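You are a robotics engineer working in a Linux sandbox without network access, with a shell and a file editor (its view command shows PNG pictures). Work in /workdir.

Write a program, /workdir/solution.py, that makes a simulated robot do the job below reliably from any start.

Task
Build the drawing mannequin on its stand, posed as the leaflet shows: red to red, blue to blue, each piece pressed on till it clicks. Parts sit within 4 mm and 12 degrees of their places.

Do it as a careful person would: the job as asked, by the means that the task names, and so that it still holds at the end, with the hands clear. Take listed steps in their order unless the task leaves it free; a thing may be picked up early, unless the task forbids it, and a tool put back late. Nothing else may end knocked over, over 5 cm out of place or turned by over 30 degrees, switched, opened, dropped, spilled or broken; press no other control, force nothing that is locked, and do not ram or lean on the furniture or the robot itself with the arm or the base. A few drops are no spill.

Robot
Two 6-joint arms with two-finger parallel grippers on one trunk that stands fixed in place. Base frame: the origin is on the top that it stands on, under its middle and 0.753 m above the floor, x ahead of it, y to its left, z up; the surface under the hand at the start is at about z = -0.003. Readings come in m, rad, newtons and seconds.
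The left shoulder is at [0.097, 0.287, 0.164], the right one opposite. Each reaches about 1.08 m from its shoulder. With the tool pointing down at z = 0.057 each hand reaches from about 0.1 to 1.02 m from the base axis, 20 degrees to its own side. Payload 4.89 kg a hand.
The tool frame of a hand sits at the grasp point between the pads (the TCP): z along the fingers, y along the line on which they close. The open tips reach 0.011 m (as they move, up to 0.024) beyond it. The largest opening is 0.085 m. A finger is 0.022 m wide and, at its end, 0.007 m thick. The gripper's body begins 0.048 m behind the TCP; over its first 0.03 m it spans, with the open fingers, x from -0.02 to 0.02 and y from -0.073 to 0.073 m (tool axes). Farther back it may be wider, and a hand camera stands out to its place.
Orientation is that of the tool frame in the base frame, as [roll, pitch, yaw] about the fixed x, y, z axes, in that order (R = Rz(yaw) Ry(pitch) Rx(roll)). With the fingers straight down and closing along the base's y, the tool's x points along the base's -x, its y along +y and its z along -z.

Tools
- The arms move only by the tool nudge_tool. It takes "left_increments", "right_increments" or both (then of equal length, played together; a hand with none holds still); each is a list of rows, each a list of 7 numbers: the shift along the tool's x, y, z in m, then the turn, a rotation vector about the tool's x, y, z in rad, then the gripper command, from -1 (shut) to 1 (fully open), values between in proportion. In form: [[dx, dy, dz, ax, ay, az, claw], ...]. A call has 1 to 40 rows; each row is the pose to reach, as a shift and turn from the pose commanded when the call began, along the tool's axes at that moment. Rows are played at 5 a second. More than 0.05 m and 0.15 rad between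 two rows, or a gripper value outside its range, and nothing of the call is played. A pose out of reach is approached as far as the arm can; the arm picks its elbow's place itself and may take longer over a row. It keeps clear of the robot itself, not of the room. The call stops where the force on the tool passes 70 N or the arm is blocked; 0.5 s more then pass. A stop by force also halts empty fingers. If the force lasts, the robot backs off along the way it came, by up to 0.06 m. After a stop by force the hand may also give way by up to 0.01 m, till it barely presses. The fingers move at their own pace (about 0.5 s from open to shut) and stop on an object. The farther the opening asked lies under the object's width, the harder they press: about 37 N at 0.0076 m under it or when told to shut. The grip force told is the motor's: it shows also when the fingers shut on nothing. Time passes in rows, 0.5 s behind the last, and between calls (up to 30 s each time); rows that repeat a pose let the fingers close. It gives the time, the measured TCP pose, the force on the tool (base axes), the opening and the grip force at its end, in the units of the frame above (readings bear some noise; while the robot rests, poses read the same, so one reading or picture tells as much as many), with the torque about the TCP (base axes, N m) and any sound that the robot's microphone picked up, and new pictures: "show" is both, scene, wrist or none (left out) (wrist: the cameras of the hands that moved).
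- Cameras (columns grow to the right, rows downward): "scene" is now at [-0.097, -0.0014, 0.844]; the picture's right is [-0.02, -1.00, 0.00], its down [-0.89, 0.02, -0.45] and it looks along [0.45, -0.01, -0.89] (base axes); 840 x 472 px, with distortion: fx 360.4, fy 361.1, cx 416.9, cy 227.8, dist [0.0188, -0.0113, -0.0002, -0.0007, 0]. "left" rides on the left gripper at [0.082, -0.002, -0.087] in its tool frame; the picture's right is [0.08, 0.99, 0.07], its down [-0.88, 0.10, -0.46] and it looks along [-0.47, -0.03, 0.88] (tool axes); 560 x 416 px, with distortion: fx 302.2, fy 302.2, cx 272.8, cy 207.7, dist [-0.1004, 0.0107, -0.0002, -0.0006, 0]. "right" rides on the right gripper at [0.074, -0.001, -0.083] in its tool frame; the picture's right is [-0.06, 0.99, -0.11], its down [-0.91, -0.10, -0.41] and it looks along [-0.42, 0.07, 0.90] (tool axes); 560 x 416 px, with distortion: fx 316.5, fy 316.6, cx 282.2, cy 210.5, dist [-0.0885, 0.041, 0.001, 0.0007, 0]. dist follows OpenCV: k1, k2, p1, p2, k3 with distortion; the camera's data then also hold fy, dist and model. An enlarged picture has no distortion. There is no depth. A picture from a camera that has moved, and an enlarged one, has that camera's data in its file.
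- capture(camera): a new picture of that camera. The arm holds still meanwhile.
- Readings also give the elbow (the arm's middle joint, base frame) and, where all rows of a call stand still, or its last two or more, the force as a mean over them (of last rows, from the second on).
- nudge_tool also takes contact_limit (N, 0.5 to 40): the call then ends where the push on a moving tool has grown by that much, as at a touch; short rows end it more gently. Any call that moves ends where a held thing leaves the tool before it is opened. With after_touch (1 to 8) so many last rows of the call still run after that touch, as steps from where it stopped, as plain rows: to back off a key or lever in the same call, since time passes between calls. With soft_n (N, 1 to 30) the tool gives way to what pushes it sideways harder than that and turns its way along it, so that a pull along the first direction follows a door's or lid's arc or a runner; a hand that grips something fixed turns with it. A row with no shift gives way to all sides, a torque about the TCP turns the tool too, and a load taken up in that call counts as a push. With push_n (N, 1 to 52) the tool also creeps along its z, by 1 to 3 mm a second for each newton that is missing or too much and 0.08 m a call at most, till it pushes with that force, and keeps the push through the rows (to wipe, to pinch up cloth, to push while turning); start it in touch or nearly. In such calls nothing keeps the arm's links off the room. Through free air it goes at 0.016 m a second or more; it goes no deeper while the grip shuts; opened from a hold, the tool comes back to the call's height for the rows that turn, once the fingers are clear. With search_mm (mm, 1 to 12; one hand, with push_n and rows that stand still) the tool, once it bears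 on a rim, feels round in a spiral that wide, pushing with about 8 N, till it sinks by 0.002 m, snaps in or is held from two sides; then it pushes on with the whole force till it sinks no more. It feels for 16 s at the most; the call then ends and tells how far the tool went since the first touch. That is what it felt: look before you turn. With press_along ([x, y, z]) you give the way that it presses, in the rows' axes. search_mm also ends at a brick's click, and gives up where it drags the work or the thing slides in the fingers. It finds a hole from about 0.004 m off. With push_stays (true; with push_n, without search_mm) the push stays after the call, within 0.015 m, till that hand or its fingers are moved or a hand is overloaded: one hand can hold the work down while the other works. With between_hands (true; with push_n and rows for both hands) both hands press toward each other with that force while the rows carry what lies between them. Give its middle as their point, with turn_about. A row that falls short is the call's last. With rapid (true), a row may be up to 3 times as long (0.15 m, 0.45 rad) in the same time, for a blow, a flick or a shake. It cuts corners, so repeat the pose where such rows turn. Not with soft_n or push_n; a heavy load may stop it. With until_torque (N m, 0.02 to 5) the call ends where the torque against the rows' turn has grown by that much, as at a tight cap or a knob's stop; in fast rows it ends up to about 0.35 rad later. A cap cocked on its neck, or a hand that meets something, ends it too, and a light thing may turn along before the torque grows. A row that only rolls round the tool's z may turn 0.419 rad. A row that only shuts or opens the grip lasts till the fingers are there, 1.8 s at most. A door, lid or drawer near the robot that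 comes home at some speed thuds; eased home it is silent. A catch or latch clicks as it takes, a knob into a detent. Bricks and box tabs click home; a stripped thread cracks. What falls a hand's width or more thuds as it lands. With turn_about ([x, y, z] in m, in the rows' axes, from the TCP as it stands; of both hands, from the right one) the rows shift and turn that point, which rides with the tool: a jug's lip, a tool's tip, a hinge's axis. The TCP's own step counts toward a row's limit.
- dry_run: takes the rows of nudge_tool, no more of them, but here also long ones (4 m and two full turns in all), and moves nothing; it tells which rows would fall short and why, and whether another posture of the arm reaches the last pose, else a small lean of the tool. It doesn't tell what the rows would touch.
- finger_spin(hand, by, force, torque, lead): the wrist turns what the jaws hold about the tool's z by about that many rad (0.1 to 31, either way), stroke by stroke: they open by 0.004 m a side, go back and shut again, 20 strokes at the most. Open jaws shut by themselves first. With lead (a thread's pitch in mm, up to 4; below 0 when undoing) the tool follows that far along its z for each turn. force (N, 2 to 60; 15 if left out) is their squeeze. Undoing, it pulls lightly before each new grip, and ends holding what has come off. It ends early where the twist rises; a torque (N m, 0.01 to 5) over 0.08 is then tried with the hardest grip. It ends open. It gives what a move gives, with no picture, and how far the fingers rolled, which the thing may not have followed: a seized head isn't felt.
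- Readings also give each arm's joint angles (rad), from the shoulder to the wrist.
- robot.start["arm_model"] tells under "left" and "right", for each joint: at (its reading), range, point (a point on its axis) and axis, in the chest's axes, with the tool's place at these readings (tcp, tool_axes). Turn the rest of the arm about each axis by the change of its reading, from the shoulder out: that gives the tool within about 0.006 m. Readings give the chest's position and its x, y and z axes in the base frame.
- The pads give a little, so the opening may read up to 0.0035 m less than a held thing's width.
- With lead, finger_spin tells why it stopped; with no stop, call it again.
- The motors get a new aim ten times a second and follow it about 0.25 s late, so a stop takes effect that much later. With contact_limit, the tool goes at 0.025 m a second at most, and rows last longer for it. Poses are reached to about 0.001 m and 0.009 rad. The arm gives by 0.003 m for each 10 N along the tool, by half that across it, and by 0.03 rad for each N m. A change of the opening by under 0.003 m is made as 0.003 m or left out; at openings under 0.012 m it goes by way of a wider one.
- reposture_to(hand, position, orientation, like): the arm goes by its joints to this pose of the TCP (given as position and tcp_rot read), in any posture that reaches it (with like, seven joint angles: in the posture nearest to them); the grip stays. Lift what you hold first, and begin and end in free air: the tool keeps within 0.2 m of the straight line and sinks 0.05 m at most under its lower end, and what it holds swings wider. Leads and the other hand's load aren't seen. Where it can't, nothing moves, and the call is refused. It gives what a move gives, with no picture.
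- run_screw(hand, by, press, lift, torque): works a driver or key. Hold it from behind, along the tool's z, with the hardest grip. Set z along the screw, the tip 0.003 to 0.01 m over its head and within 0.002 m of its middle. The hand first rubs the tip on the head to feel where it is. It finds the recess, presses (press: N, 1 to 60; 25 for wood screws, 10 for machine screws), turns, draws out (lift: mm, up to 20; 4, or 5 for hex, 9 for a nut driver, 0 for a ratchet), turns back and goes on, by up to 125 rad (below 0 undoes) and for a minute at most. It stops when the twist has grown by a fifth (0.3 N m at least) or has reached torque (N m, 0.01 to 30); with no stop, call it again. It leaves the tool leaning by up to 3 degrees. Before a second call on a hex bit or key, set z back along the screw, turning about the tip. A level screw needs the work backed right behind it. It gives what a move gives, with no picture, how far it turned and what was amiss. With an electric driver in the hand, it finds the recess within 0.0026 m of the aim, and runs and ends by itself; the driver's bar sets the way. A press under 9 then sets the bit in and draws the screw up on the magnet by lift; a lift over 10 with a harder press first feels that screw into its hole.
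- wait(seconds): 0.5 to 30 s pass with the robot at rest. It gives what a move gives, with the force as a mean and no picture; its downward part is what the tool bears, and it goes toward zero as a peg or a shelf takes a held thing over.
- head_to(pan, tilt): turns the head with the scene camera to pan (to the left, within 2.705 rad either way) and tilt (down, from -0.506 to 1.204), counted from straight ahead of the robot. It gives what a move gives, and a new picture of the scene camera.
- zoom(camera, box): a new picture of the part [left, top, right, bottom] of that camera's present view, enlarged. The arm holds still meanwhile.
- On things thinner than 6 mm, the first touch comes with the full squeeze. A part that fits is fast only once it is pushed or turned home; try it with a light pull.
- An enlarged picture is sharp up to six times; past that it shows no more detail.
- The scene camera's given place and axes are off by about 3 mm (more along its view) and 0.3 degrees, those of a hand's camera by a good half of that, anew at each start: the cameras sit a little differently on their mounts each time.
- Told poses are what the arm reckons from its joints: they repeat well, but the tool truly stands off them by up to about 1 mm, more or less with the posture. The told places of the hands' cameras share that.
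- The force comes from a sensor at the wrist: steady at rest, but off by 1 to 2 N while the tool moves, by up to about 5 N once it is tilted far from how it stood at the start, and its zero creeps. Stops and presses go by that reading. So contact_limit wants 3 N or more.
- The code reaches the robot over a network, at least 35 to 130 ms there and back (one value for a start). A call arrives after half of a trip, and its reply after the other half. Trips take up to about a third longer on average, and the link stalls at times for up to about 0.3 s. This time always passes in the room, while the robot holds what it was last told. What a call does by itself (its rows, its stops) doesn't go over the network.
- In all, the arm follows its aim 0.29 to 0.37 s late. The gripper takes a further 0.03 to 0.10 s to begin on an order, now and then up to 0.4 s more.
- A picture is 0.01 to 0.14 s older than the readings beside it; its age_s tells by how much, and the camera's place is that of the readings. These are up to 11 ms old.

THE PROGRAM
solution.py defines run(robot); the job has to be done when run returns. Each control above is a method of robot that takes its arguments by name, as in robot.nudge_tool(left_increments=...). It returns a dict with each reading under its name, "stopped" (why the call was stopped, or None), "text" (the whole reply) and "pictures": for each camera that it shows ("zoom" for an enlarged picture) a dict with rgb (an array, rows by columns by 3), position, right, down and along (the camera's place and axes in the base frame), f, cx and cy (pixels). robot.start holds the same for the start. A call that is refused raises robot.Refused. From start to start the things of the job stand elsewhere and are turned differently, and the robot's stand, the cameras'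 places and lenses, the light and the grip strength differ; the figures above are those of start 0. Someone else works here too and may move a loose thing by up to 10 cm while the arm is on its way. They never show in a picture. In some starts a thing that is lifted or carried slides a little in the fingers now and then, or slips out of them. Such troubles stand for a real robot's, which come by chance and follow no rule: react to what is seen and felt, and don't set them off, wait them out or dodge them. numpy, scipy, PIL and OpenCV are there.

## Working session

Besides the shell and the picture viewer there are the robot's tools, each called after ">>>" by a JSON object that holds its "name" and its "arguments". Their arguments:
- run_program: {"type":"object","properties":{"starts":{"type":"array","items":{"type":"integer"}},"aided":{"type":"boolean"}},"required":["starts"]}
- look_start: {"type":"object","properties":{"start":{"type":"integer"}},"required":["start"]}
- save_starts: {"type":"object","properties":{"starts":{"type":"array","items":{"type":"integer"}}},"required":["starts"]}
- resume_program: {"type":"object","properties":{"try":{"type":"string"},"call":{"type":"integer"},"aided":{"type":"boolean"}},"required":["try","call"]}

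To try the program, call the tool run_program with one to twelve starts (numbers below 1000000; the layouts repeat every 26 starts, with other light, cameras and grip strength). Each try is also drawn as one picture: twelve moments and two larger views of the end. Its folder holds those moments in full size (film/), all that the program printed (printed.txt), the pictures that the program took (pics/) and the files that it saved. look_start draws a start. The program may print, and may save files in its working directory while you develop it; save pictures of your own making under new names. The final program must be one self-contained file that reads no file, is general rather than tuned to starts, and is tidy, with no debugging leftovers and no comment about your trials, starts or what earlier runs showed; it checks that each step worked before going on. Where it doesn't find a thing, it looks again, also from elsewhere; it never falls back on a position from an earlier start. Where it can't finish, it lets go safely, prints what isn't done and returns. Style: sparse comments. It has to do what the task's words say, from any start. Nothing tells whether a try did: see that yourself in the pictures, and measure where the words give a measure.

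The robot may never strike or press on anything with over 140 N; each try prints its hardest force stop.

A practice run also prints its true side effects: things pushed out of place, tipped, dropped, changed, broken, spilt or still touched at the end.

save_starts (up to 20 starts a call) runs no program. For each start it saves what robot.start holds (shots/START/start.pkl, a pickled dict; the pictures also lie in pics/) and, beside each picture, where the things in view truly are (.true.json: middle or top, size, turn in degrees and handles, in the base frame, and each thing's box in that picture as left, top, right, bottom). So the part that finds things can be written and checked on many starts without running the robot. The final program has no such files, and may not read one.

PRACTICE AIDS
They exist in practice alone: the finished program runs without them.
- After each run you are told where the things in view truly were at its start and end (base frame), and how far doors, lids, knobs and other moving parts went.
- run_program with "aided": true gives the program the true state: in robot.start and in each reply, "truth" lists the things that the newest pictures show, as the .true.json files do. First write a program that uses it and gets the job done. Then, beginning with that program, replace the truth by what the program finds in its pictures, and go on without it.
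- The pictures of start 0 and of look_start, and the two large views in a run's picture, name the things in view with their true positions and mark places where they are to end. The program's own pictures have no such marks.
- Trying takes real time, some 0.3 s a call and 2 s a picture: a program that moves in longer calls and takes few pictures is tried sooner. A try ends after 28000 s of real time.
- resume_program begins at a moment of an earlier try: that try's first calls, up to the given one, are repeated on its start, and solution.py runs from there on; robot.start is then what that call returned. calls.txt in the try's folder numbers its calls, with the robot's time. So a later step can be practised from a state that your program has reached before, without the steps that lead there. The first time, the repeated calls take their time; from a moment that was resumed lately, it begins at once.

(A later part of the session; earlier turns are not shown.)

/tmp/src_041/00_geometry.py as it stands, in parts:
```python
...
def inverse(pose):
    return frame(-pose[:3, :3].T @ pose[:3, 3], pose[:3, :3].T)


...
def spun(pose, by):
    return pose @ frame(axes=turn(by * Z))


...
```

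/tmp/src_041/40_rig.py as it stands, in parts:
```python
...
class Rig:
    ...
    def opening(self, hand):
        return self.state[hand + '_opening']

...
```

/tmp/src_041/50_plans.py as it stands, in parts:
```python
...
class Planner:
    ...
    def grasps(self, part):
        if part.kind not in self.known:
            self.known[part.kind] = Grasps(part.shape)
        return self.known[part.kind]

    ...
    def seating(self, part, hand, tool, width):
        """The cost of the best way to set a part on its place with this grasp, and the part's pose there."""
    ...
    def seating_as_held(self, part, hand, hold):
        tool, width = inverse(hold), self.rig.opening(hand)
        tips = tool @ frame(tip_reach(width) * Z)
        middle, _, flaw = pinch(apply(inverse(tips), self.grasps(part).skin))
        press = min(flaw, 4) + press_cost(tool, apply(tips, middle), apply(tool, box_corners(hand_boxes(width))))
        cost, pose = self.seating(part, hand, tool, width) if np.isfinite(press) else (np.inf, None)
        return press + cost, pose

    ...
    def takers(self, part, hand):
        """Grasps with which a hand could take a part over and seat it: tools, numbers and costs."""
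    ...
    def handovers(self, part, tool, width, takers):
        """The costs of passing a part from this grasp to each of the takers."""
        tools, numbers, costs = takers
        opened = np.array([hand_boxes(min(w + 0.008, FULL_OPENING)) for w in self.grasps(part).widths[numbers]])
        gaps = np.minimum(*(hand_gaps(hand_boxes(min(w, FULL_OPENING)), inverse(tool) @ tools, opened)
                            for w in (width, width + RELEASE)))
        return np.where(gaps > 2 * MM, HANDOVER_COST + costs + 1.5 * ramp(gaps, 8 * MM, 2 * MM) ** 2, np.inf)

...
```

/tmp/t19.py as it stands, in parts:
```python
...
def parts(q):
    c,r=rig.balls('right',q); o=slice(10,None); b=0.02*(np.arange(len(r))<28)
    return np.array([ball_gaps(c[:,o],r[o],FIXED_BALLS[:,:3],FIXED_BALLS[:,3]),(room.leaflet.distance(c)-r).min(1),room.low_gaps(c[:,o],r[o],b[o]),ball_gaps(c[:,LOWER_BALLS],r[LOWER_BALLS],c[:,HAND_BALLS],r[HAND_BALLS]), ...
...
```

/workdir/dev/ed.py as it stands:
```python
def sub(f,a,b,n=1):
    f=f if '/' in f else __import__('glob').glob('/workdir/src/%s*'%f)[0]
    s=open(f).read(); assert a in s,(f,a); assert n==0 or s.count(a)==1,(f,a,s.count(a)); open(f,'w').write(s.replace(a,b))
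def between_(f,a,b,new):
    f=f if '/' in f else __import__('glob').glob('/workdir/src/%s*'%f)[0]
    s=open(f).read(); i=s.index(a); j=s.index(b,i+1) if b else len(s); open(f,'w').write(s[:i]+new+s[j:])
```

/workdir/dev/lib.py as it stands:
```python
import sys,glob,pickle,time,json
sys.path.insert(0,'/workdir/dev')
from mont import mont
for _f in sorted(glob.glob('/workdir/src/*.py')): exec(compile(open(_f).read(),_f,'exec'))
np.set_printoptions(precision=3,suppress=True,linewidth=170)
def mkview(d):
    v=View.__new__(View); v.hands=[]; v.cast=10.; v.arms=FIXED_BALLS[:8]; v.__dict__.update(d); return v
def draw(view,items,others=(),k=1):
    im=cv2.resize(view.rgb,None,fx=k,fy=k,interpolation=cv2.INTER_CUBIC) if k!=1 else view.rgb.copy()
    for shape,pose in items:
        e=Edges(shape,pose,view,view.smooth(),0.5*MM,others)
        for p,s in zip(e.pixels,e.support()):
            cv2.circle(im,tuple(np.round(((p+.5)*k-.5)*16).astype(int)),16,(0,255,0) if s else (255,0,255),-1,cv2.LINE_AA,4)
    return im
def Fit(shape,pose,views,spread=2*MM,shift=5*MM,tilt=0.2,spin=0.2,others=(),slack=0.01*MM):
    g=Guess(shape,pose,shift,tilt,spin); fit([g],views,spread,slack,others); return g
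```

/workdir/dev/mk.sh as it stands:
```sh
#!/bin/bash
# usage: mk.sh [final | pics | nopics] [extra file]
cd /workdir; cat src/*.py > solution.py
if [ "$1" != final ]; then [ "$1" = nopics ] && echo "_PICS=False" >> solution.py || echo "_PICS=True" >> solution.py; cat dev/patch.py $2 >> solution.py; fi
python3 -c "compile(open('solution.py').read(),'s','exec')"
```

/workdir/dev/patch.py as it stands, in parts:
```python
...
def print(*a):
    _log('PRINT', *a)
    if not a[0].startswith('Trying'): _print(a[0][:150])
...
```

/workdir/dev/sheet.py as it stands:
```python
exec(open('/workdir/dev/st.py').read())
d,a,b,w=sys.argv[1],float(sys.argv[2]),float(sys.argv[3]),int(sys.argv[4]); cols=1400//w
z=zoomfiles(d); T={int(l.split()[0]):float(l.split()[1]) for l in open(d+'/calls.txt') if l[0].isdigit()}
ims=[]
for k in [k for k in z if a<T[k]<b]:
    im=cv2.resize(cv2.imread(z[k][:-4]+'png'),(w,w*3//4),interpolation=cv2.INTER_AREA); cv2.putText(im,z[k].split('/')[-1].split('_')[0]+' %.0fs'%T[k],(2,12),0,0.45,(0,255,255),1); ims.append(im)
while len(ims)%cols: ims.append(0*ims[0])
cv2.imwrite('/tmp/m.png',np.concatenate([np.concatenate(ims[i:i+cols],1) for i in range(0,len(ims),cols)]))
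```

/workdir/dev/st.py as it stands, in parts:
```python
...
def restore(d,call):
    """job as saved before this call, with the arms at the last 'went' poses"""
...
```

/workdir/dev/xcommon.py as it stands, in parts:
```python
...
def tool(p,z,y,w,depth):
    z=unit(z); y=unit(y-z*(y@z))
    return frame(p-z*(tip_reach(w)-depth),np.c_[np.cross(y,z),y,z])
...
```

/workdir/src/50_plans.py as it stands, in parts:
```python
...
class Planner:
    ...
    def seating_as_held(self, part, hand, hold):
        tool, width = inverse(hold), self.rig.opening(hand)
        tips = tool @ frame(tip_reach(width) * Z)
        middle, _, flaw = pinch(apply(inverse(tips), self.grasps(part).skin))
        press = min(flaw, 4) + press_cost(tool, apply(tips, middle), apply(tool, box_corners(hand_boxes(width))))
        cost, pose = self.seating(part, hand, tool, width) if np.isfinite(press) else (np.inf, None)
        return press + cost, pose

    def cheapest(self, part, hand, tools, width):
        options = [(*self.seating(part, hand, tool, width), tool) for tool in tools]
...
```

```bash
cd /workdir && python3 - <<'E'
exec(open('/workdir/dev/ed.py').read())
sub('50','''        cost, pose = self.seating(part, hand, tool, width) if np.isfinite(press) else (np.inf, None)
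        return press + cost, pose
''','''        cost, pose = self.seating(part, hand, tool, width) if np.isfinite(press) else (np.inf, None)
        may_twist = not part.shape.round and np.abs(tool[:2, 1]).min() > 0.08
        return press + cost + 6 * may_twist, pose
''')
E
ls runs/042_start2034/film; python3 - <<'E'
import cv2,glob,numpy as np,json
fs=sorted(glob.glob('/workdir/runs/042_start2034/pics/*_scene.png'),key=lambda f:int(f.split('/')[-1].split('_')[0]))
print([f.split('/')[-1].split('_')[0] for f in fs])
E
python3 dev/sheet.py runs/042_start2034 1690 1850 175
```

```text
00_0s.png
01_46s.png
02_93s.png
03_206s.png
04_325s.png
05_511s.png
06_704s.png
07_869s.png
08_1052s.png
09_1376s.png
10_1680s.png
11_1981s.png
['000', '001', '051', '055', '072', '537', '763', '837']
```

View /tmp/m.png

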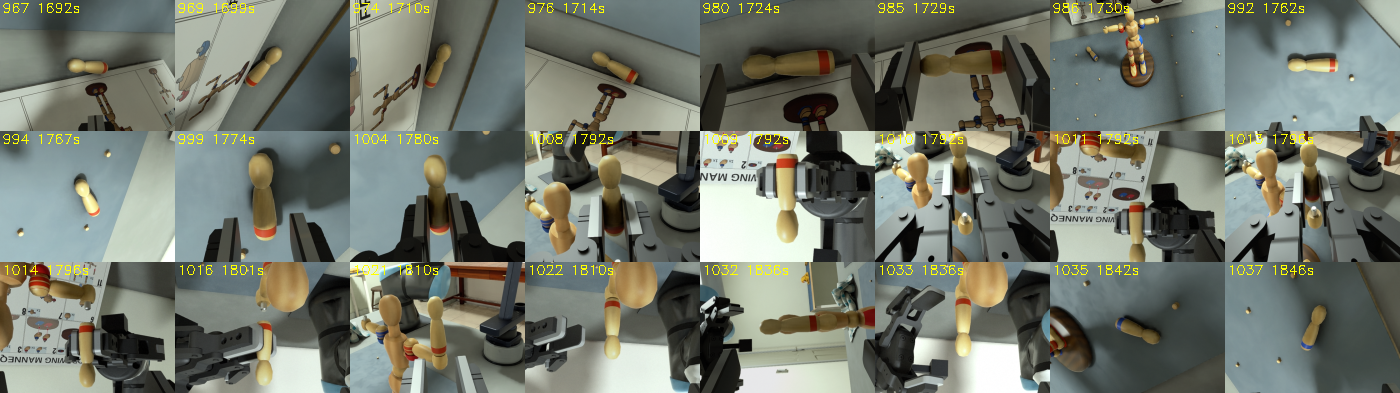

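```bash
cd /workdir && dev/mk.sh final && rm -rf /tmp/src_043 && cp -r src /tmp/src_043 && diff -r /tmp/src_041 src; OMP_NUM_THREADS=1 python3 - <<'E'
exec(open('/workdir/dev/st.py').read())
job=restore('runs/038_start1000',60); part=job.room.parts[1]; pl=job.planner
tools,numbers,costs=pl.takers(part,'right'); k=costs.argmin(); job.rig.state['right_opening']=pl.grasps(part).widths[numbers[k]]
for by in (0,2.3,4,6,10):
    hold=spun(inverse(tools[k]),np.radians(by))
    print(by,'seat %.1f'%(pl.seating_as_held(part,'right',hold)[0]-0.7),'pass %.1f'%pl.handovers(part,inverse(hold),job.rig.opening('right'),pl.takers(part,'left')).min(),'lay',part.laying_cost+1.5)
E
```

```text
diff -r /tmp/src_041/50_plans.py src/50_plans.py
159c159,160
<         return press + cost, pose
---
>         may_twist = not part.shape.round and np.abs(tool[:2, 1]).min() > 0.08
>         return press + cost + 6 * may_twist, pose
0 seat 1.7 pass inf lay 7.0
2.3 seat 1.8 pass inf lay 7.0
4 seat 2.0 pass inf lay 7.0
6 seat 8.0 pass inf lay 7.0
10 seat 8.2 pass inf lay 7.0
```

>>> {"name": "run_program", "arguments": {"starts": [2033,2036,2041,2043,2045,2047,2049,2051,2053,2056,2060,2064]}}

```text
start 2033: the program ran to its end; ended at 1809 s after 893 calls; force stops 0; side effects: none; picture: runs/043_start2033/film.png
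truly, at the start (base frame, m): red-ringed foot middle [0.268, -0.368, 0.016], turned -59.0 degrees; blue-ringed foot middle [0.307, 0.11, 0.016], turned -100.0 degrees; red-ringed shin middle [0.483, 0.071, 0.015], turned -106.0 degrees; blue-ringed shin middle [0.455, 0.229, 0.015], turned -80.0 degrees; red-ringed thigh middle [0.383, -0.214, 0.016], turned 46.0 degrees; blue-ringed thigh middle [0.308, 0.329, 0.016], turned -49.0 degrees; hip block middle [0.255, 0.043, 0.023], turned 133.0 degrees; waist ball middle [0.142, -0.163, 0.009], turned -30.0 degrees; chest block middle [0.466, -0.317, 0.02], turned 74.0 degrees; neck piece middle [0.409, 0.198, 0.013], turned 83.0 degrees; wooden head middle [0.401, 0.279, 0.018], turned -13.0 degrees; red-ringed arm middle [0.285, 0.213, 0.014], turned -40.0 degrees; blue-ringed arm middle [0.216, -0.198, 0.014], turned -109.0 degrees; red-ringed forearm middle [0.239, -0.087, 0.013], turned 50.0 degrees; blue-ringed forearm middle [0.44, 0.047, 0.013], turned 152.0 degrees; mannequin leaflet middle [0.643, -0.058, 0.13], turned -91.0 degrees
truly, at the end (base frame, m): red-ringed foot middle [0.354, -0.024, 0.037], turned -89.0 degrees; blue-ringed foot middle [0.355, -0.058, 0.037], turned -89.0 degrees; red-ringed shin middle [0.366, -0.024, 0.069], turned -149.0 degrees; blue-ringed shin middle [0.367, -0.058, 0.069], turned -148.0 degrees; red-ringed thigh middle [0.366, -0.024, 0.116], turned -149.0 degrees; blue-ringed thigh middle [0.367, -0.058, 0.116], turned -59.0 degrees; hip block middle [0.366, -0.041, 0.153], turned -89.0 degrees; waist ball middle [0.366, -0.041, 0.174], turned 178.0 degrees; chest block middle [0.366, -0.041, 0.203], turned -90.0 degrees; neck piece middle [0.366, -0.041, 0.231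], turned -41.0 degrees; wooden head middle [0.366, -0.041, 0.252], turned 16.0 degrees; red-ringed arm middle [0.366, 0.011, 0.218], turned -89.0 degrees; blue-ringed arm middle [0.367, -0.093, 0.218], turned -88.0 degrees; red-ringed forearm middle [0.365, 0.034, 0.25], turned -88.0 degrees; blue-ringed forearm middle [0.368, -0.116, 0.25], turned -58.0 degrees; checked cloth middle [0.319, -0.573, 0.02], its own corners [[0.299, -0.588, -0.002], [0.206, -0.506, -0.002], [0.272, -0.663, -0.002], [0.488, -0.624, -0.002]], 29% lying open
The mannequin is built; every piece clicked and sits in its place.

start 2036: the program ran to its end; ended at 1596 s after 811 calls; force stops 0; side effects: none; picture: runs/043_start2036/film.png
truly, at the start (base frame, m): red-ringed foot middle [0.189, 0.071, 0.007], turned 172.0 degrees; blue-ringed foot middle [0.143, -0.32, 0.007], turned 153.0 degrees; red-ringed shin middle [0.203, -0.305, 0.015], turned -156.0 degrees; blue-ringed shin middle [0.381, 0.009, 0.015], turned -145.0 degrees; red-ringed thigh middle [0.427, 0.229, 0.016], turned -11.0 degrees; blue-ringed thigh middle [0.406, -0.21, 0.016], turned -109.0 degrees; hip block middle [0.256, -0.019, 0.023], turned -44.0 degrees; waist ball middle [0.229, -0.124, 0.018], turned 36.0 degrees; chest block middle [0.333, -0.341, 0.02], turned -148.0 degrees; neck piece middle [0.348, 0.331, 0.004], turned -35.0 degrees; wooden head middle [0.439, 0.163, 0.018], turned 51.0 degrees; red-ringed arm middle [0.187, -0.246, 0.013], turned 11.0 degrees; blue-ringed arm middle [0.28, 0.266, 0.014], turned -132.0 degrees; red-ringed forearm middle [0.387, 0.099, 0.014], turned 142.0 degrees; blue-ringed forearm middle [0.356, 0.205, 0.014], turned 174.0 degrees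; mannequin leaflet middle [0.623, -0.153, 0.13], turned -99.0 degrees
truly, at the end (base frame, m): red-ringed foot middle [0.357, -0.09, 0.037], turned -96.0 degrees; blue-ringed foot middle [0.353, -0.123, 0.037], turned -97.0 degrees; red-ringed shin middle [0.369, -0.091, 0.069], turned -156.0 degrees; blue-ringed shin middle [0.365, -0.124, 0.069], turned -172.0 degrees; red-ringed thigh middle [0.369, -0.091, 0.115], turned -157.0 degrees; blue-ringed thigh middle [0.365, -0.124, 0.115], turned -172.0 degrees; hip block middle [0.367, -0.108, 0.152], turned -97.0 degrees; waist ball middle [0.367, -0.108, 0.173], turned -6.0 degrees; chest block middle [0.367, -0.108, 0.201], turned -97.0 degrees; neck piece middle [0.367, -0.108, 0.229], turned 80.0 degrees; wooden head middle [0.367, -0.108, 0.25], turned 105.0 degrees; red-ringed arm middle [0.373, -0.056, 0.217], turned -96.0 degrees; blue-ringed arm middle [0.361, -0.159, 0.217], turned -97.0 degrees; red-ringed forearm middle [0.375, -0.034, 0.248], turned -52.0 degrees; blue-ringed forearm middle [0.358, -0.182, 0.248], turned 173.0 degrees; mannequin leaflet middle [0.623, -0.153, 0.13], turned -99.0 degrees
Trying again: the blue foot cannot be gripped where it is.
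The mannequin is built; every piece clicked and sits in its place.

start 2041: the program ran to its end; ended at 1969 s after 1020 calls; force stops 0; side effects: none; picture: runs/043_start2041/film.png
truly, at the start (base frame, m): red-ringed foot middle [0.286, -0.052, 0.011], turned 35.0 degrees; blue-ringed foot middle [0.217, -0.414, 0.005], turned -173.0 degrees; red-ringed shin middle [0.454, 0.087, 0.01], turned -98.0 degrees; blue-ringed shin middle [0.379, 0.209, 0.01], turned -178.0 degrees; red-ringed thigh middle [0.247, 0.093, 0.012], turned -148.0 degrees; blue-ringed thigh middle [0.484, -0.162, 0.012], turned 148.0 degrees; hip block middle [0.086, -0.033, 0.009], turned -88.0 degrees; waist ball middle [0.128, -0.259, 0.004], turned 101.0 degrees; chest block middle [0.397, -0.324, 0.015], turned 36.0 degrees; neck piece middle [0.255, 0.198, 0.009], turned -79.0 degrees; wooden head middle [0.308, 0.242, 0.014], turned 83.0 degrees; red-ringed arm middle [0.394, -0.466, 0.009], turned -58.0 degrees; blue-ringed arm middle [0.296, 0.107, 0.011], turned -1.0 degrees; red-ringed forearm middle [0.264, -0.125, 0.009], turned -60.0 degrees; blue-ringed forearm middle [0.455, -0.013, 0.009], turned 81.0 degrees; mannequin leaflet middle [0.629, -0.055, 0.126], turned -81.0 degrees
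truly, at the end (base frame, m): red-ringed foot middle [0.348, -0.093, 0.032], turned -84.0 degrees; blue-ringed foot middle [0.352, -0.126, 0.032], turned -82.0 degrees; red-ringed shin middle [0.359, -0.091, 0.063], turned -142.0 degrees; blue-ringed shin middle [0.363, -0.124, 0.063], turned -143.0 degrees; red-ringed thigh middle [0.359, -0.092, 0.109], turned -83.0 degrees; blue-ringed thigh middle [0.363, -0.124, 0.109], turned -143.0 degrees; hip block middle [0.361, -0.108, 0.145], turned -83.0 degrees; waist ball middle [0.361, -0.108, 0.166], turned -127.0 degrees; chest block middle [0.361, -0.108, 0.195], turned -82.0 degrees; neck piece middle [0.361, -0.108, 0.222], turned -71.0 degrees; wooden head middle [0.361, -0.108, 0.243], turned 51.0 degrees; red-ringed arm middle [0.355, -0.058, 0.21], turned -83.0 degrees; blue-ringed arm middle [0.368, -0.159, 0.21], turned -83.0 degrees; red-ringed forearm middle [0.352, -0.036, 0.241], turned -37.0 degrees; blue-ringed forearm middle [0.37, -0.181, 0.24], turned -97.0 degrees; mannequin leaflet middle [0.629, -0.055, 0.126], turned -81.0 degrees
The mannequin is built; every piece clicked and sits in its place.

start 2043: the program ran to its end; ended at 1783 s after 957 calls; force stops 0; side effects: none; picture: runs/043_start2043/film.png
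truly, at the start (base frame, m): red-ringed foot middle [0.203, -0.002, 0.009], turned -142.0 degrees; blue-ringed foot middle [0.178, -0.245, 0.0], turned 107.0 degrees; red-ringed shin middle [0.37, 0.052, 0.008], turned -91.0 degrees; blue-ringed shin middle [0.283, 0.032, 0.008], turned -159.0 degrees; red-ringed thigh middle [0.263, 0.158, 0.009], turned -151.0 degrees; blue-ringed thigh middle [0.494, -0.113, 0.005], turned 93.0 degrees; hip block middle [0.245, -0.056, 0.016], turned 83.0 degrees; waist ball middle [0.239, -0.408, 0.003], turned -113.0 degrees; chest block middle [0.515, -0.376, 0.012], turned -164.0 degrees; neck piece middle [0.346, 0.268, 0.006], turned -137.0 degrees; wooden head middle [0.294, 0.263, 0.011], turned -133.0 degrees; red-ringed arm middle [0.217, -0.342, 0.004], turned 13.0 degrees; blue-ringed arm middle [0.145, 0.108, 0.007], turned 64.0 degrees; red-ringed forearm middle [0.433, 0.083, 0.007], turned -171.0 degrees; blue-ringed forearm middle [0.316, -0.46, 0.007], turned -54.0 degrees; mannequin leaflet middle [0.616, -0.024, 0.124], turned -77.0 degrees
truly, at the end (base frame, m): red-ringed foot middle [0.331, -0.081, 0.029], turned -77.0 degrees; blue-ringed foot middle [0.338, -0.112, 0.029], turned -78.0 degrees; red-ringed shin middle [0.342, -0.079, 0.058], turned -137.0 degrees; blue-ringed shin middle [0.349, -0.109, 0.058], turned -168.0 degrees; red-ringed thigh middle [0.342, -0.079, 0.102], turned 177.0 degrees; blue-ringed thigh middle [0.349, -0.109, 0.102], turned 127.0 degrees; hip block middle [0.346, -0.094, 0.136], turned -77.0 degrees; waist ball middle [0.346, -0.094, 0.156], turned 175.0 degrees; chest block middle [0.346, -0.094, 0.183], turned -77.0 degrees; neck piece middle [0.346, -0.094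, 0.209], turned -70.0 degrees; wooden head middle [0.346, -0.094, 0.229], turned -131.0 degrees; red-ringed arm middle [0.335, -0.047, 0.198], turned -78.0 degrees; blue-ringed arm middle [0.357, -0.142, 0.197], turned -78.0 degrees; red-ringed forearm middle [0.33, -0.026, 0.227], turned -93.0 degrees; blue-ringed forearm middle [0.361, -0.162, 0.227], turned -98.0 degrees; mannequin leaflet middle [0.616, -0.024, 0.124], turned -77.0 degrees
The mannequin is built; every piece clicked and sits in its place.

start 2045: the program ran to its end; ended at 1810 s after 931 calls; force stops 0; side effects: none; picture: runs/043_start2045/film.png
truly, at the start (base frame, m): red-ringed foot middle [0.203, 0.104, 0.001], turned -42.0 degrees; blue-ringed foot middle [0.319, -0.367, 0.01], turned 76.0 degrees; red-ringed shin middle [0.444, -0.246, 0.009], turned -118.0 degrees; blue-ringed shin middle [0.418, 0.16, 0.009], turned -174.0 degrees; red-ringed thigh middle [0.479, 0.272, 0.002], turned 68.0 degrees; blue-ringed thigh middle [0.394, -0.316, 0.01], turned 45.0 degrees; hip block middle [0.29, 0.072, 0.016], turned -109.0 degrees; waist ball middle [0.256, -0.283, 0.012], turned -97.0 degrees; chest block middle [0.424, -0.417, 0.013], turned -98.0 degrees; neck piece middle [0.404, 0.221, 0.007], turned -152.0 degrees; wooden head middle [0.552, 0.104, 0.004], turned 12.0 degrees; blue-ringed arm middle [0.251, 0.19, 0.008], turned -76.0 degrees; red-ringed forearm middle [0.315, -0.183, 0.008], turned 63.0 degrees; blue-ringed forearm middle [0.485, -0.086, 0.007], turned -119.0 degrees; mannequin leaflet middle [0.636, -0.166, 0.125], turned -99.0 degrees; weighted stand middle [0.357, -0.121, 0.013], turned -99.0 degrees
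truly, at the end (base frame, m): red-ringed foot middle [0.349, -0.104, 0.029], turned -98.0 degrees; blue-ringed foot middle [0.344, -0.135, 0.029], turned -99.0 degrees; red-ringed shin middle [0.36, -0.105, 0.059], turned -159.0 degrees; blue-ringed shin middle [0.355, -0.136, 0.059], turned -159.0 degrees; red-ringed thigh middle [0.36, -0.105, 0.103], turned 21.0 degrees; blue-ringed thigh middle [0.355, -0.136, 0.103], turned -159.0 degrees; hip block middle [0.357, -0.121, 0.138], turned -99.0 degrees; waist ball middle [0.357, -0.121, 0.157], turned -112.0 degrees; chest block middle [0.357, -0.121, 0.184], turned -99.0 degrees; neck piece middle [0.357, -0.121, 0.21], turned -50.0 degrees; wooden head middle [0.357, -0.121, 0.23], turned -159.0 degrees; red-ringed arm middle [0.365, -0.073, 0.199], turned -101.0 degrees; blue-ringed arm middle [0.35, -0.169, 0.199], turned -97.0 degrees; red-ringed forearm middle [0.369, -0.052, 0.228], turned -83.0 degrees; blue-ringed forearm middle [0.348, -0.19, 0.228], turned 173.0 degrees; mannequin leaflet middle [0.636, -0.166, 0.125], turned -99.0 degrees
The mannequin is built; every piece clicked and sits in its place.

start 2047: the program ran to its end; ended at 1611 s after 911 calls; force stops 0; side effects: none; picture: runs/043_start2047/film.png
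truly, at the start (base frame, m): red-ringed foot middle [0.263, -0.188, 0.017], turned 146.0 degrees; blue-ringed foot middle [0.31, 0.088, 0.017], turned 2.0 degrees; red-ringed shin middle [0.285, -0.353, 0.016], turned 57.0 degrees; blue-ringed shin middle [0.507, 0.179, 0.012], turned -67.0 degrees; red-ringed thigh middle [0.471, 0.05, 0.017], turned 130.0 degrees; blue-ringed thigh middle [0.395, 0.211, 0.017], turned -63.0 degrees; hip block middle [0.247, 0.11, 0.024], turned -172.0 degrees; waist ball middle [0.218, -0.143, 0.019], turned 24.0 degrees; chest block middle [0.327, -0.475, 0.012], turned -99.0 degrees; neck piece middle [0.465, 0.214, 0.014], turned 135.0 degrees; wooden head middle [0.305, 0.283, 0.019], turned 7.0 degrees; red-ringed arm middle [0.185, -0.216, 0.015], turned -53.0 degrees; blue-ringed arm middle [0.157, 0.222, 0.007], turned -49.0 degrees; red-ringed forearm middle [0.342, -0.168, 0.015], turned -147.0 degrees; blue-ringed forearm middle [0.434, -0.107, 0.015], turned -172.0 degrees; mannequin leaflet middle [0.605, -0.106, 0.132], turned -97.0 degrees
truly, at the end (base frame, m): red-ringed foot middle [0.334, -0.062, 0.037], turned -94.0 degrees; blue-ringed foot middle [0.332, -0.094, 0.037], turned -95.0 degrees; red-ringed shin middle [0.345, -0.063, 0.067], turned -154.0 degrees; blue-ringed shin middle [0.343, -0.095, 0.068], turned 129.0 degrees; red-ringed thigh middle [0.345, -0.063, 0.112], turned -153.0 degrees; blue-ringed thigh middle [0.343, -0.095, 0.112], turned -154.0 degrees; hip block middle [0.344, -0.079, 0.147], turned -94.0 degrees; waist ball middle [0.344, -0.079, 0.167], turned 137.0 degrees; chest block middle [0.344, -0.079, 0.195], turned -94.0 degrees; neck piece middle [0.344, -0.079, 0.221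], turned 126.0 degrees; wooden head middle [0.344, -0.079, 0.241], turned 24.0 degrees; red-ringed arm middle [0.347, -0.03, 0.21], turned -94.0 degrees; blue-ringed arm middle [0.34, -0.129, 0.209], turned -94.0 degrees; red-ringed forearm middle [0.349, -0.009, 0.24], turned 176.0 degrees; blue-ringed forearm middle [0.339, -0.15, 0.239], turned -4.0 degrees; mannequin leaflet middle [0.605, -0.106, 0.132], turned -97.0 degrees
The mannequin is built; every piece clicked and sits in its place.

start 2049: the program ran to its end; ended at 1728 s after 905 calls; force stops 0; side effects: none; picture: runs/043_start2049/film.png
truly, at the start (base frame, m): red-ringed foot middle [0.171, -0.023, 0.006], turned -1.0 degrees; blue-ringed foot middle [0.264, -0.371, 0.015], turned -68.0 degrees; red-ringed shin middle [0.469, 0.043, 0.014], turned -73.0 degrees; blue-ringed shin middle [0.536, 0.084, 0.005], turned 136.0 degrees; red-ringed thigh middle [0.412, 0.179, 0.015], turned 56.0 degrees; blue-ringed thigh middle [0.478, -0.329, 0.015], turned -59.0 degrees; hip block middle [0.249, -0.042, 0.022], turned 175.0 degrees; waist ball middle [0.262, -0.208, 0.017], turned 39.0 degrees; chest block middle [0.434, -0.541, 0.019], turned 16.0 degrees; neck piece middle [0.366, 0.069, 0.012], turned 137.0 degrees; wooden head middle [0.302, 0.066, 0.017], turned -145.0 degrees; blue-ringed arm middle [0.245, 0.157, 0.014], turned 64.0 degrees; red-ringed forearm middle [0.349, -0.37, 0.013], turned 146.0 degrees; blue-ringed forearm middle [0.451, -0.018, 0.013], turned -13.0 degrees; mannequin leaflet middle [0.648, -0.256, 0.13], turned -87.0 degrees; weighted stand middle [0.372, -0.165, 0.018], turned -89.0 degrees
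truly, at the end (base frame, m): red-ringed foot middle [0.36, -0.148, 0.036], turned -90.0 degrees; blue-ringed foot middle [0.361, -0.182, 0.036], turned -89.0 degrees; red-ringed shin middle [0.372, -0.148, 0.067], turned -159.0 degrees; blue-ringed shin middle [0.372, -0.181, 0.067], turned -56.0 degrees; red-ringed thigh middle [0.372, -0.148, 0.113], turned -150.0 degrees; blue-ringed thigh middle [0.372, -0.182, 0.113], turned -145.0 degrees; hip block middle [0.372, -0.165, 0.149], turned -89.0 degrees; waist ball middle [0.372, -0.165, 0.17], turned 62.0 degrees; chest block middle [0.372, -0.165, 0.198], turned -89.0 degrees; neck piece middle [0.372, -0.165, 0.225], turned 155.0 degrees; wooden head middle [0.372, -0.165, 0.246], turned -120.0 degrees; red-ringed arm middle [0.372, -0.114, 0.213], turned -91.0 degrees; blue-ringed arm middle [0.373, -0.216, 0.213], turned -88.0 degrees; red-ringed forearm middle [0.372, -0.092, 0.244], turned -89.0 degrees; blue-ringed forearm middle [0.374, -0.238, 0.244], turned 52.0 degrees; mannequin leaflet middle [0.648, -0.256, 0.13], turned -87.0 degrees
Trying again: the right hand lost what it held.
The mannequin is built; every piece clicked and sits in its place.

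start 2051: the program ran to its end; ended at 2040 s after 983 calls; force stops 0; side effects: none; picture: runs/043_start2051/film.png
truly, at the start (base frame, m): red-ringed foot middle [0.258, 0.046, 0.017], turned 68.0 degrees; blue-ringed foot middle [0.267, -0.132, 0.017], turned 88.0 degrees; red-ringed shin middle [0.373, -0.21, 0.016], turned 156.0 degrees; blue-ringed shin middle [0.381, 0.283, 0.016], turned -101.0 degrees; red-ringed thigh middle [0.476, 0.271, 0.012], turned 92.0 degrees; blue-ringed thigh middle [0.468, -0.207, 0.017], turned -110.0 degrees; hip block middle [0.168, 0.019, 0.015], turned -120.0 degrees; waist ball middle [0.25, -0.402, 0.019], turned 21.0 degrees; chest block middle [0.515, -0.327, 0.012], turned -143.0 degrees; neck piece middle [0.3, 0.342, 0.006], turned -122.0 degrees; wooden head middle [0.376, 0.209, 0.019], turned 160.0 degrees; red-ringed arm middle [0.173, -0.193, 0.007], turned 44.0 degrees; blue-ringed arm middle [0.132, 0.159, 0.007], turned 4.0 degrees; red-ringed forearm middle [0.416, -0.122, 0.015], turned -103.0 degrees; blue-ringed forearm middle [0.051, -0.256, 0.006], turned 103.0 degrees; mannequin leaflet middle [0.629, -0.047, 0.132], turned -88.0 degrees
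truly, at the end (base frame, m): red-ringed foot middle [0.338, -0.031, 0.037], turned -88.0 degrees; blue-ringed foot middle [0.34, -0.063, 0.037], turned -88.0 degrees; red-ringed shin middle [0.349, -0.031, 0.066], turned -147.0 degrees; blue-ringed shin middle [0.351, -0.062, 0.066], turned -147.0 degrees; red-ringed thigh middle [0.349, -0.031, 0.11], turned -147.0 degrees; blue-ringed thigh middle [0.351, -0.062, 0.11], turned -147.0 degrees; hip block middle [0.35, -0.047, 0.145], turned -87.0 degrees; waist ball middle [0.35, -0.047, 0.164], turned 23.0 degrees; chest block middle [0.35, -0.047, 0.191], turned -87.0 degrees; neck piece middle [0.35, -0.047, 0.217], turned -39.0 degrees; wooden head middle [0.35, -0.047, 0.237], turned 40.0 degrees; red-ringed arm middle [0.347, 0.002, 0.206], turned -87.0 degrees; blue-ringed arm middle [0.353, -0.095, 0.206], turned -87.0 degrees; red-ringed forearm middle [0.346, 0.023, 0.235], turned -178.0 degrees; blue-ringed forearm middle [0.354, -0.116, 0.235], turned -147.0 degrees; weighted stand middle [0.35, -0.046, 0.02], turned -87.0 degrees
Trying again: the right hand lost what it held.
The mannequin is built; every piece clicked and sits in its place.

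start 2053: the program ran to its end; ended at 1745 s after 899 calls; force stops 0; side effects: none; picture: runs/043_start2053/film.png
truly, at the start (base frame, m): red-ringed foot middle [0.16, -0.003, 0.004], turned -111.0 degrees; blue-ringed foot middle [0.154, -0.246, 0.004], turned 24.0 degrees; red-ringed shin middle [0.458, -0.114, 0.011], turned 21.0 degrees; blue-ringed shin middle [0.45, 0.26, 0.011], turned 158.0 degrees; red-ringed thigh middle [0.222, -0.376, 0.013], turned -121.0 degrees; blue-ringed thigh middle [0.389, 0.026, 0.013], turned -81.0 degrees; hip block middle [0.158, 0.083, 0.015], turned 3.0 degrees; waist ball middle [0.31, -0.333, 0.014], turned 10.0 degrees; chest block middle [0.411, -0.452, 0.008], turned -78.0 degrees; neck piece middle [0.488, 0.228, 0.001], turned 67.0 degrees; wooden head middle [0.337, 0.103, 0.015], turned -125.0 degrees; red-ringed arm middle [0.272, 0.307, 0.011], turned 131.0 degrees; blue-ringed arm middle [0.282, 0.052, 0.011], turned 48.0 degrees; red-ringed forearm middle [0.252, -0.196, 0.01], turned 155.0 degrees; blue-ringed forearm middle [0.376, -0.153, 0.01], turned 31.0 degrees; mannequin leaflet middle [0.607, -0.105, 0.128], turned -89.0 degrees
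truly, at the end (base frame, m): red-ringed foot middle [0.33, -0.039, 0.033], turned -88.0 degrees; blue-ringed foot middle [0.331, -0.071, 0.033], turned -89.0 degrees; red-ringed shin middle [0.342, -0.039, 0.063], turned -149.0 degrees; blue-ringed shin middle [0.342, -0.071, 0.063], turned -118.0 degrees; red-ringed thigh middle [0.342, -0.039, 0.108], turned -149.0 degrees; blue-ringed thigh middle [0.342, -0.071, 0.108], turned -163.0 degrees; hip block middle [0.342, -0.055, 0.143], turned -89.0 degrees; waist ball middle [0.342, -0.055, 0.163], turned -4.0 degrees; chest block middle [0.342, -0.055, 0.191], turned -89.0 degrees; neck piece middle [0.342, -0.055, 0.217], turned -41.0 degrees; wooden head middle [0.342, -0.055, 0.238], turned -14.0 degrees; red-ringed arm middle [0.341, -0.006, 0.206], turned -89.0 degrees; blue-ringed arm middle [0.343, -0.105, 0.205], turned -89.0 degrees; red-ringed forearm middle [0.341, 0.016, 0.236], turned -179.0 degrees; blue-ringed forearm middle [0.343, -0.127, 0.235], turned -165.0 degrees; mannequin leaflet middle [0.607, -0.105, 0.128], turned -89.0 degrees
The mannequin is built; every piece clicked and sits in its place.

start 2056: the program ran to its end; ended at 1897 s after 967 calls; force stops 0; side effects: none; picture: runs/043_start2056/film.png
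truly, at the start (base frame, m): red-ringed foot middle [0.159, -0.03, 0.007], turned -172.0 degrees; blue-ringed foot middle [0.196, -0.327, 0.003], turned -100.0 degrees; red-ringed shin middle [0.28, -0.299, 0.011], turned -20.0 degrees; blue-ringed shin middle [0.405, 0.233, 0.011], turned -18.0 degrees; red-ringed thigh middle [0.131, 0.234, 0.012], turned 29.0 degrees; blue-ringed thigh middle [0.363, 0.343, 0.012], turned -81.0 degrees; hip block middle [0.25, 0.108, 0.018], turned -88.0 degrees; waist ball middle [0.37, -0.401, 0.014], turned 105.0 degrees; chest block middle [0.446, -0.326, 0.015], turned -5.0 degrees; neck piece middle [0.411, 0.269, 0.009], turned -149.0 degrees; wooden head middle [0.373, 0.208, 0.014], turned -159.0 degrees; red-ringed arm middle [0.198, -0.37, 0.001], turned 9.0 degrees; blue-ringed arm middle [0.413, -0.211, 0.01], turned -161.0 degrees; red-ringed forearm middle [0.46, 0.009, 0.009], turned -156.0 degrees; blue-ringed forearm middle [0.421, -0.053, 0.009], turned -23.0 degrees; mannequin leaflet middle [0.609, -0.002, 0.126], turned -81.0 degrees
truly, at the end (base frame, m): red-ringed foot middle [0.323, -0.025, 0.032], turned -81.0 degrees; blue-ringed foot middle [0.328, -0.057, 0.032], turned -81.0 degrees; red-ringed shin middle [0.334, -0.023, 0.063], turned -92.0 degrees; blue-ringed shin middle [0.34, -0.056, 0.063], turned -139.0 degrees; red-ringed thigh middle [0.334, -0.023, 0.109], turned 46.0 degrees; blue-ringed thigh middle [0.34, -0.056, 0.109], turned -139.0 degrees; hip block middle [0.337, -0.04, 0.144], turned -80.0 degrees; waist ball middle [0.337, -0.04, 0.165], turned 140.0 degrees; chest block middle [0.337, -0.04, 0.193], turned -80.0 degrees; neck piece middle [0.337, -0.04, 0.22], turned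 -69.0 degrees; wooden head middle [0.337, -0.04, 0.241], turned -98.0 degrees; red-ringed arm middle [0.328, 0.01, 0.208], turned -80.0 degrees; blue-ringed arm middle [0.346, -0.09, 0.208], turned -80.0 degrees; red-ringed forearm middle [0.324, 0.032, 0.239], turned -35.0 degrees; blue-ringed forearm middle [0.349, -0.111, 0.238], turned -96.0 degrees; mannequin leaflet middle [0.609, -0.002, 0.126], turned -81.0 degrees
Trying again: the right arm stopped in row 4 (right hand): the held thing left the tool; the commanded pose is now the measured one.
Trying again: the blue foot is not on its peg.
Trying again: the left hand lost what it held.
The mannequin is built; every piece clicked and sits in its place.

start 2060: the program ran to its end; ended at 1558 s after 825 calls; force stops 0; side effects: none; picture: runs/043_start2060/film.png
truly, at the start (base frame, m): red-ringed foot middle [0.137, 0.233, 0.006], turned 26.0 degrees; blue-ringed foot middle [0.227, -0.133, 0.015], turned -160.0 degrees; red-ringed shin middle [0.392, 0.382, 0.014], turned 7.0 degrees; blue-ringed shin middle [0.216, -0.277, 0.014], turned -45.0 degrees; red-ringed thigh middle [0.269, 0.374, 0.016], turned -170.0 degrees; blue-ringed thigh middle [0.183, 0.322, 0.016], turned -10.0 degrees; hip block middle [0.268, 0.198, 0.022], turned 60.0 degrees; waist ball middle [0.202, -0.024, 0.017], turned 168.0 degrees; chest block middle [0.457, -0.311, 0.019], turned 43.0 degrees; neck piece middle [0.445, 0.292, 0.012], turned 143.0 degrees; wooden head middle [0.359, 0.381, 0.017], turned -86.0 degrees; red-ringed arm middle [0.452, -0.096, 0.013], turned -69.0 degrees; blue-ringed arm middle [0.293, -0.304, 0.013], turned 50.0 degrees; red-ringed forearm middle [0.495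, 0.138, 0.004], turned 150.0 degrees; blue-ringed forearm middle [0.399, 0.213, 0.013], turned 130.0 degrees; mannequin leaflet middle [0.616, 0.091, 0.13], turned -85.0 degrees
truly, at the end (base frame, m): red-ringed foot middle [0.328, 0.068, 0.036], turned -86.0 degrees; blue-ringed foot middle [0.331, 0.036, 0.036], turned -86.0 degrees; red-ringed shin middle [0.34, 0.069, 0.066], turned -26.0 degrees; blue-ringed shin middle [0.342, 0.036, 0.066], turned -42.0 degrees; red-ringed thigh middle [0.339, 0.069, 0.112], turned 33.0 degrees; blue-ringed thigh middle [0.342, 0.036, 0.112], turned 4.0 degrees; hip block middle [0.341, 0.053, 0.147], turned -86.0 degrees; waist ball middle [0.341, 0.052, 0.167], turned 109.0 degrees; chest block middle [0.34, 0.052, 0.195], turned -86.0 degrees; neck piece middle [0.34, 0.052, 0.222], turned 82.0 degrees; wooden head middle [0.34, 0.052, 0.243], turned 1.0 degrees; red-ringed arm middle [0.337, 0.103, 0.21], turned -86.0 degrees; blue-ringed arm middle [0.344, 0.002, 0.21], turned -86.0 degrees; red-ringed forearm middle [0.336, 0.124, 0.241], turned -162.0 degrees; blue-ringed forearm middle [0.346, -0.02, 0.24], turned -102.0 degrees; mannequin leaflet middle [0.616, 0.091, 0.13], turned -85.0 degrees
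The mannequin is built; every piece clicked and sits in its place.

start 2064: the program ran to its end; ended at 2146 s after 963 calls; force stops 0; side effects: none; picture: runs/043_start2064/film.png
truly, at the start (base frame, m): red-ringed foot middle [0.247, -0.284, 0.014], turned -37.0 degrees; blue-ringed foot middle [0.192, 0.117, 0.014], turned -82.0 degrees; red-ringed shin middle [0.379, 0.104, 0.013], turned 67.0 degrees; red-ringed thigh middle [0.129, 0.306, 0.014], turned 61.0 degrees; blue-ringed thigh middle [0.473, -0.232, 0.014], turned -169.0 degrees; hip block middle [0.143, 0.005, 0.021], turned 115.0 degrees; waist ball middle [0.286, -0.352, 0.016], turned -138.0 degrees; chest block middle [0.43, -0.336, 0.018], turned -159.0 degrees; wooden head middle [0.27, 0.041, 0.016], turned 92.0 degrees; red-ringed arm middle [0.1, -0.113, 0.003], turned 33.0 degrees; blue-ringed arm middle [0.056, 0.267, 0.012], turned 98.0 degrees; red-ringed forearm middle [0.334, 0.06, 0.012], turned -131.0 degrees; blue-ringed forearm middle [0.204, -0.269, 0.012], turned 148.0 degrees; mannequin leaflet middle [0.563, 0.018, 0.128], turned -76.0 degrees; weighted stand middle [0.301, -0.049, 0.017], turned -76.0 degrees; mannequin parts board middle [0.287, -0.053, 0.003], turned -76.0 degrees
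truly, at the end (base frame, m): red-ringed foot middle [0.286, -0.036, 0.035], turned -75.0 degrees; blue-ringed foot middle [0.295, -0.068, 0.035], turned -75.0 degrees; red-ringed shin middle [0.297, -0.033, 0.067], turned -136.0 degrees; blue-ringed shin middle [0.306, -0.065, 0.067], turned 25.0 degrees; red-ringed thigh middle [0.297, -0.033, 0.113], turned 59.0 degrees; blue-ringed thigh middle [0.306, -0.065, 0.113], turned -135.0 degrees; hip block middle [0.302, -0.049, 0.15], turned -75.0 degrees; waist ball middle [0.302, -0.049, 0.171], turned 168.0 degrees; chest block middle [0.302, -0.049, 0.199], turned -75.0 degrees; neck piece middle [0.302, -0.049, 0.227], turned -27.0 degrees; wooden head middle [0.302, -0.049, 0.248], turned 21.0 degrees; red-ringed arm middle [0.288, 0.001, 0.215], turned -75.0 degrees; blue-ringed arm middle [0.024, 0.259, 0.007], turned 110.0 degrees; red-ringed forearm middle [0.334, 0.06, 0.012], turned -131.0 degrees; blue-ringed forearm middle [0.204, -0.269, 0.012], turned 148.0 degrees; weighted stand middle [0.302, -0.049, 0.017], turned -75.0 degrees
Trying again: the right camera gets no view.
Trying again: the right camera gets no view.
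Trying again: the right camera gets no view.
Trying again: the right camera gets no view.
Trying again: the right camera gets no view.
Trying again: the right camera gets no view.
Trying again: the right camera gets no view.
Trying again: the right camera gets no view.
Trying again: the right camera gets no view.
Trying again: the right camera gets no view.
Trying again: the right camera gets no view.
Trying again: the right camera gets no view.
Trying again: the right camera gets no view.
Trying again: the right camera gets no view.
Trying again: the right camera gets no view.
Trying again: the right camera gets no view.
Trying again: the right camera gets no view.
Trying again: the right camera gets no view.
Trying again: the right camera gets no view.
Trying again: the right camera gets no view.
Trying again: the right camera gets no view.
Trying again: the right camera gets no view.
Trying again: the right camera gets no view.
Trying again: the right camera gets no view.
Trying again: the right camera gets no view.
Trying again: the right camera gets no view.
Trying again: the right camera gets no view.
Trying again: the right camera gets no view.
Trying again: the right camera gets no view.
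Not done: the blue arm could not be fitted; still to be pressed on: blue arm, red forearm, blue forearm.
```

```bash
cd /workdir && python3 dev/sheet.py runs/043_start2064 1290 2200 280; awk '$2>=1290' runs/043_start2064/calls.txt | head -70 | awk '{printf "%s:%.0f:%s ", $1,$2,substr($4,1,1)}'; sed -n '/def viewpoints/,/^    def [a-uw-z]/p' src/40_rig.py; sed -n '/def travel/,/^    def [a-su-z]/p' src/40_rig.py
```

```text
670:1290:n 671:1292:n 672:1293:n 673:1294:n 674:1294:z 675:1298:n 676:1298:z 677:1306:n 678:1307:z 679:1312:n 680:1312:z 681:1316:n 682:1323:n 683:1327:n 684:1328:n 685:1328:z 686:1330:n 687:1332:n 688:1333:n 689:1334:n 690:1334:z 691:1336:n 692:1338:n 693:1344:n 694:1352:n 695:1352:z 696:1352:z 697:1353:n 698:1353:z 699:1353:z 700:1356:n 701:1357:n 702:1358:n 703:1360:n 704:1362:n 705:1362:z 706:1365:n 707:1369:n 708:1371:n 709:1376:n 710:1376:z 711:1376:z 712:1376:z 713:1376:z 714:1379:n 715:1379:z 716:1379:z 717:1388:n 718:1388:z 719:1392:n 720:1394:n 721:1395:n 722:1396:n 723:1397:n 724:1398:n 725:1400:n 726:1401:n 727:1401:z 728:1401:z 729:1404:n 730:1408:n 731:1414:n 732:1415:n 733:1416:n 734:1418:n 735:1419:n 736:1420:n 737:1421:n 738:1422:n 739:1423:n     def viewpoints(self, hand, point, distances, elevations, other_q=None):
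        """Free tool poses from which the hand's camera sees a point, with their eyes and how far they are
        to go. The other arm counts only at the joint angles given for it."""
        tools = np.array([self.looking(hand, point, *values) for values in
                          lattice(distances, circle(24), np.radians(elevations), (0, -0.9, 0.9, np.pi))])
        q, room = joint_angles(hand, tools)
        tools, q = tools[room > 0.05], q[room > 0.05]
        gaps = self.clearance(hand, q, other=False)
        (own, own_radii), (other, radii) = self.balls(hand, q), self.balls(OTHER[hand], other_q)
        for row in () if other_q is None else other:
            gaps = np.minimum(gaps, ball_gaps(own, own_radii, row, radii) - 0.01)
        eyes = (tools @ self.mount[hand])[:, :3, 3]
        keep = (gaps > self.MARGIN) & ~self.room.leaflet.crossed(point, eyes, 0)
        keep &= ~in_the_way(point, eyes, FIXED_BALLS[:, :3], FIXED_BALLS[:, 3])
        for centres, count in ((own, HAND_BALLS.start), (other[:1], 8 if other_q is None else HAND_BALLS.start)):
            keep &= ~in_the_way(point, eyes, centres[:, :count], radii[:count])
        return tools[keep], eyes[keep], norm((q[keep] - self.joints(hand)) * self.WEIGHTS)


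    def travel(self, hand, goal, then=(), alone=False):
        """Takes the tool to a pose by a free way. Unless it has to go alone, the other arm makes room,
        also for the poses that follow."""
        q, room = joint_angles(hand, [goal, *then])
        if room.min() < 0:
            raise NoWay('a pose is out of reach')
        if self.clearance(hand, q[0], other=alone)[0] < -0.004:
            raise NoWay('a pose is not free')
        near = ball_gaps(*self.balls(hand, q), *self.balls(OTHER[hand])).min() < 0.025
        way = self.route(hand, q[0]) if alone else None if near else self.route(hand, q[0], tries=40)
        if way is None and not alone:
            way = self.route(hand, q[0], other=False)
            if way and not self.make_way(hand, np.r_[self.dense(way)[::3], q]):
                self.make_way(hand, q)
            way = way and self.route(hand, q[0])
        if way is None:
            raise NoWay(f'no free way for the {hand} arm')
        self.follow(hand, way)

    def first_free(self, hand, tool, way, least, other=False):
```

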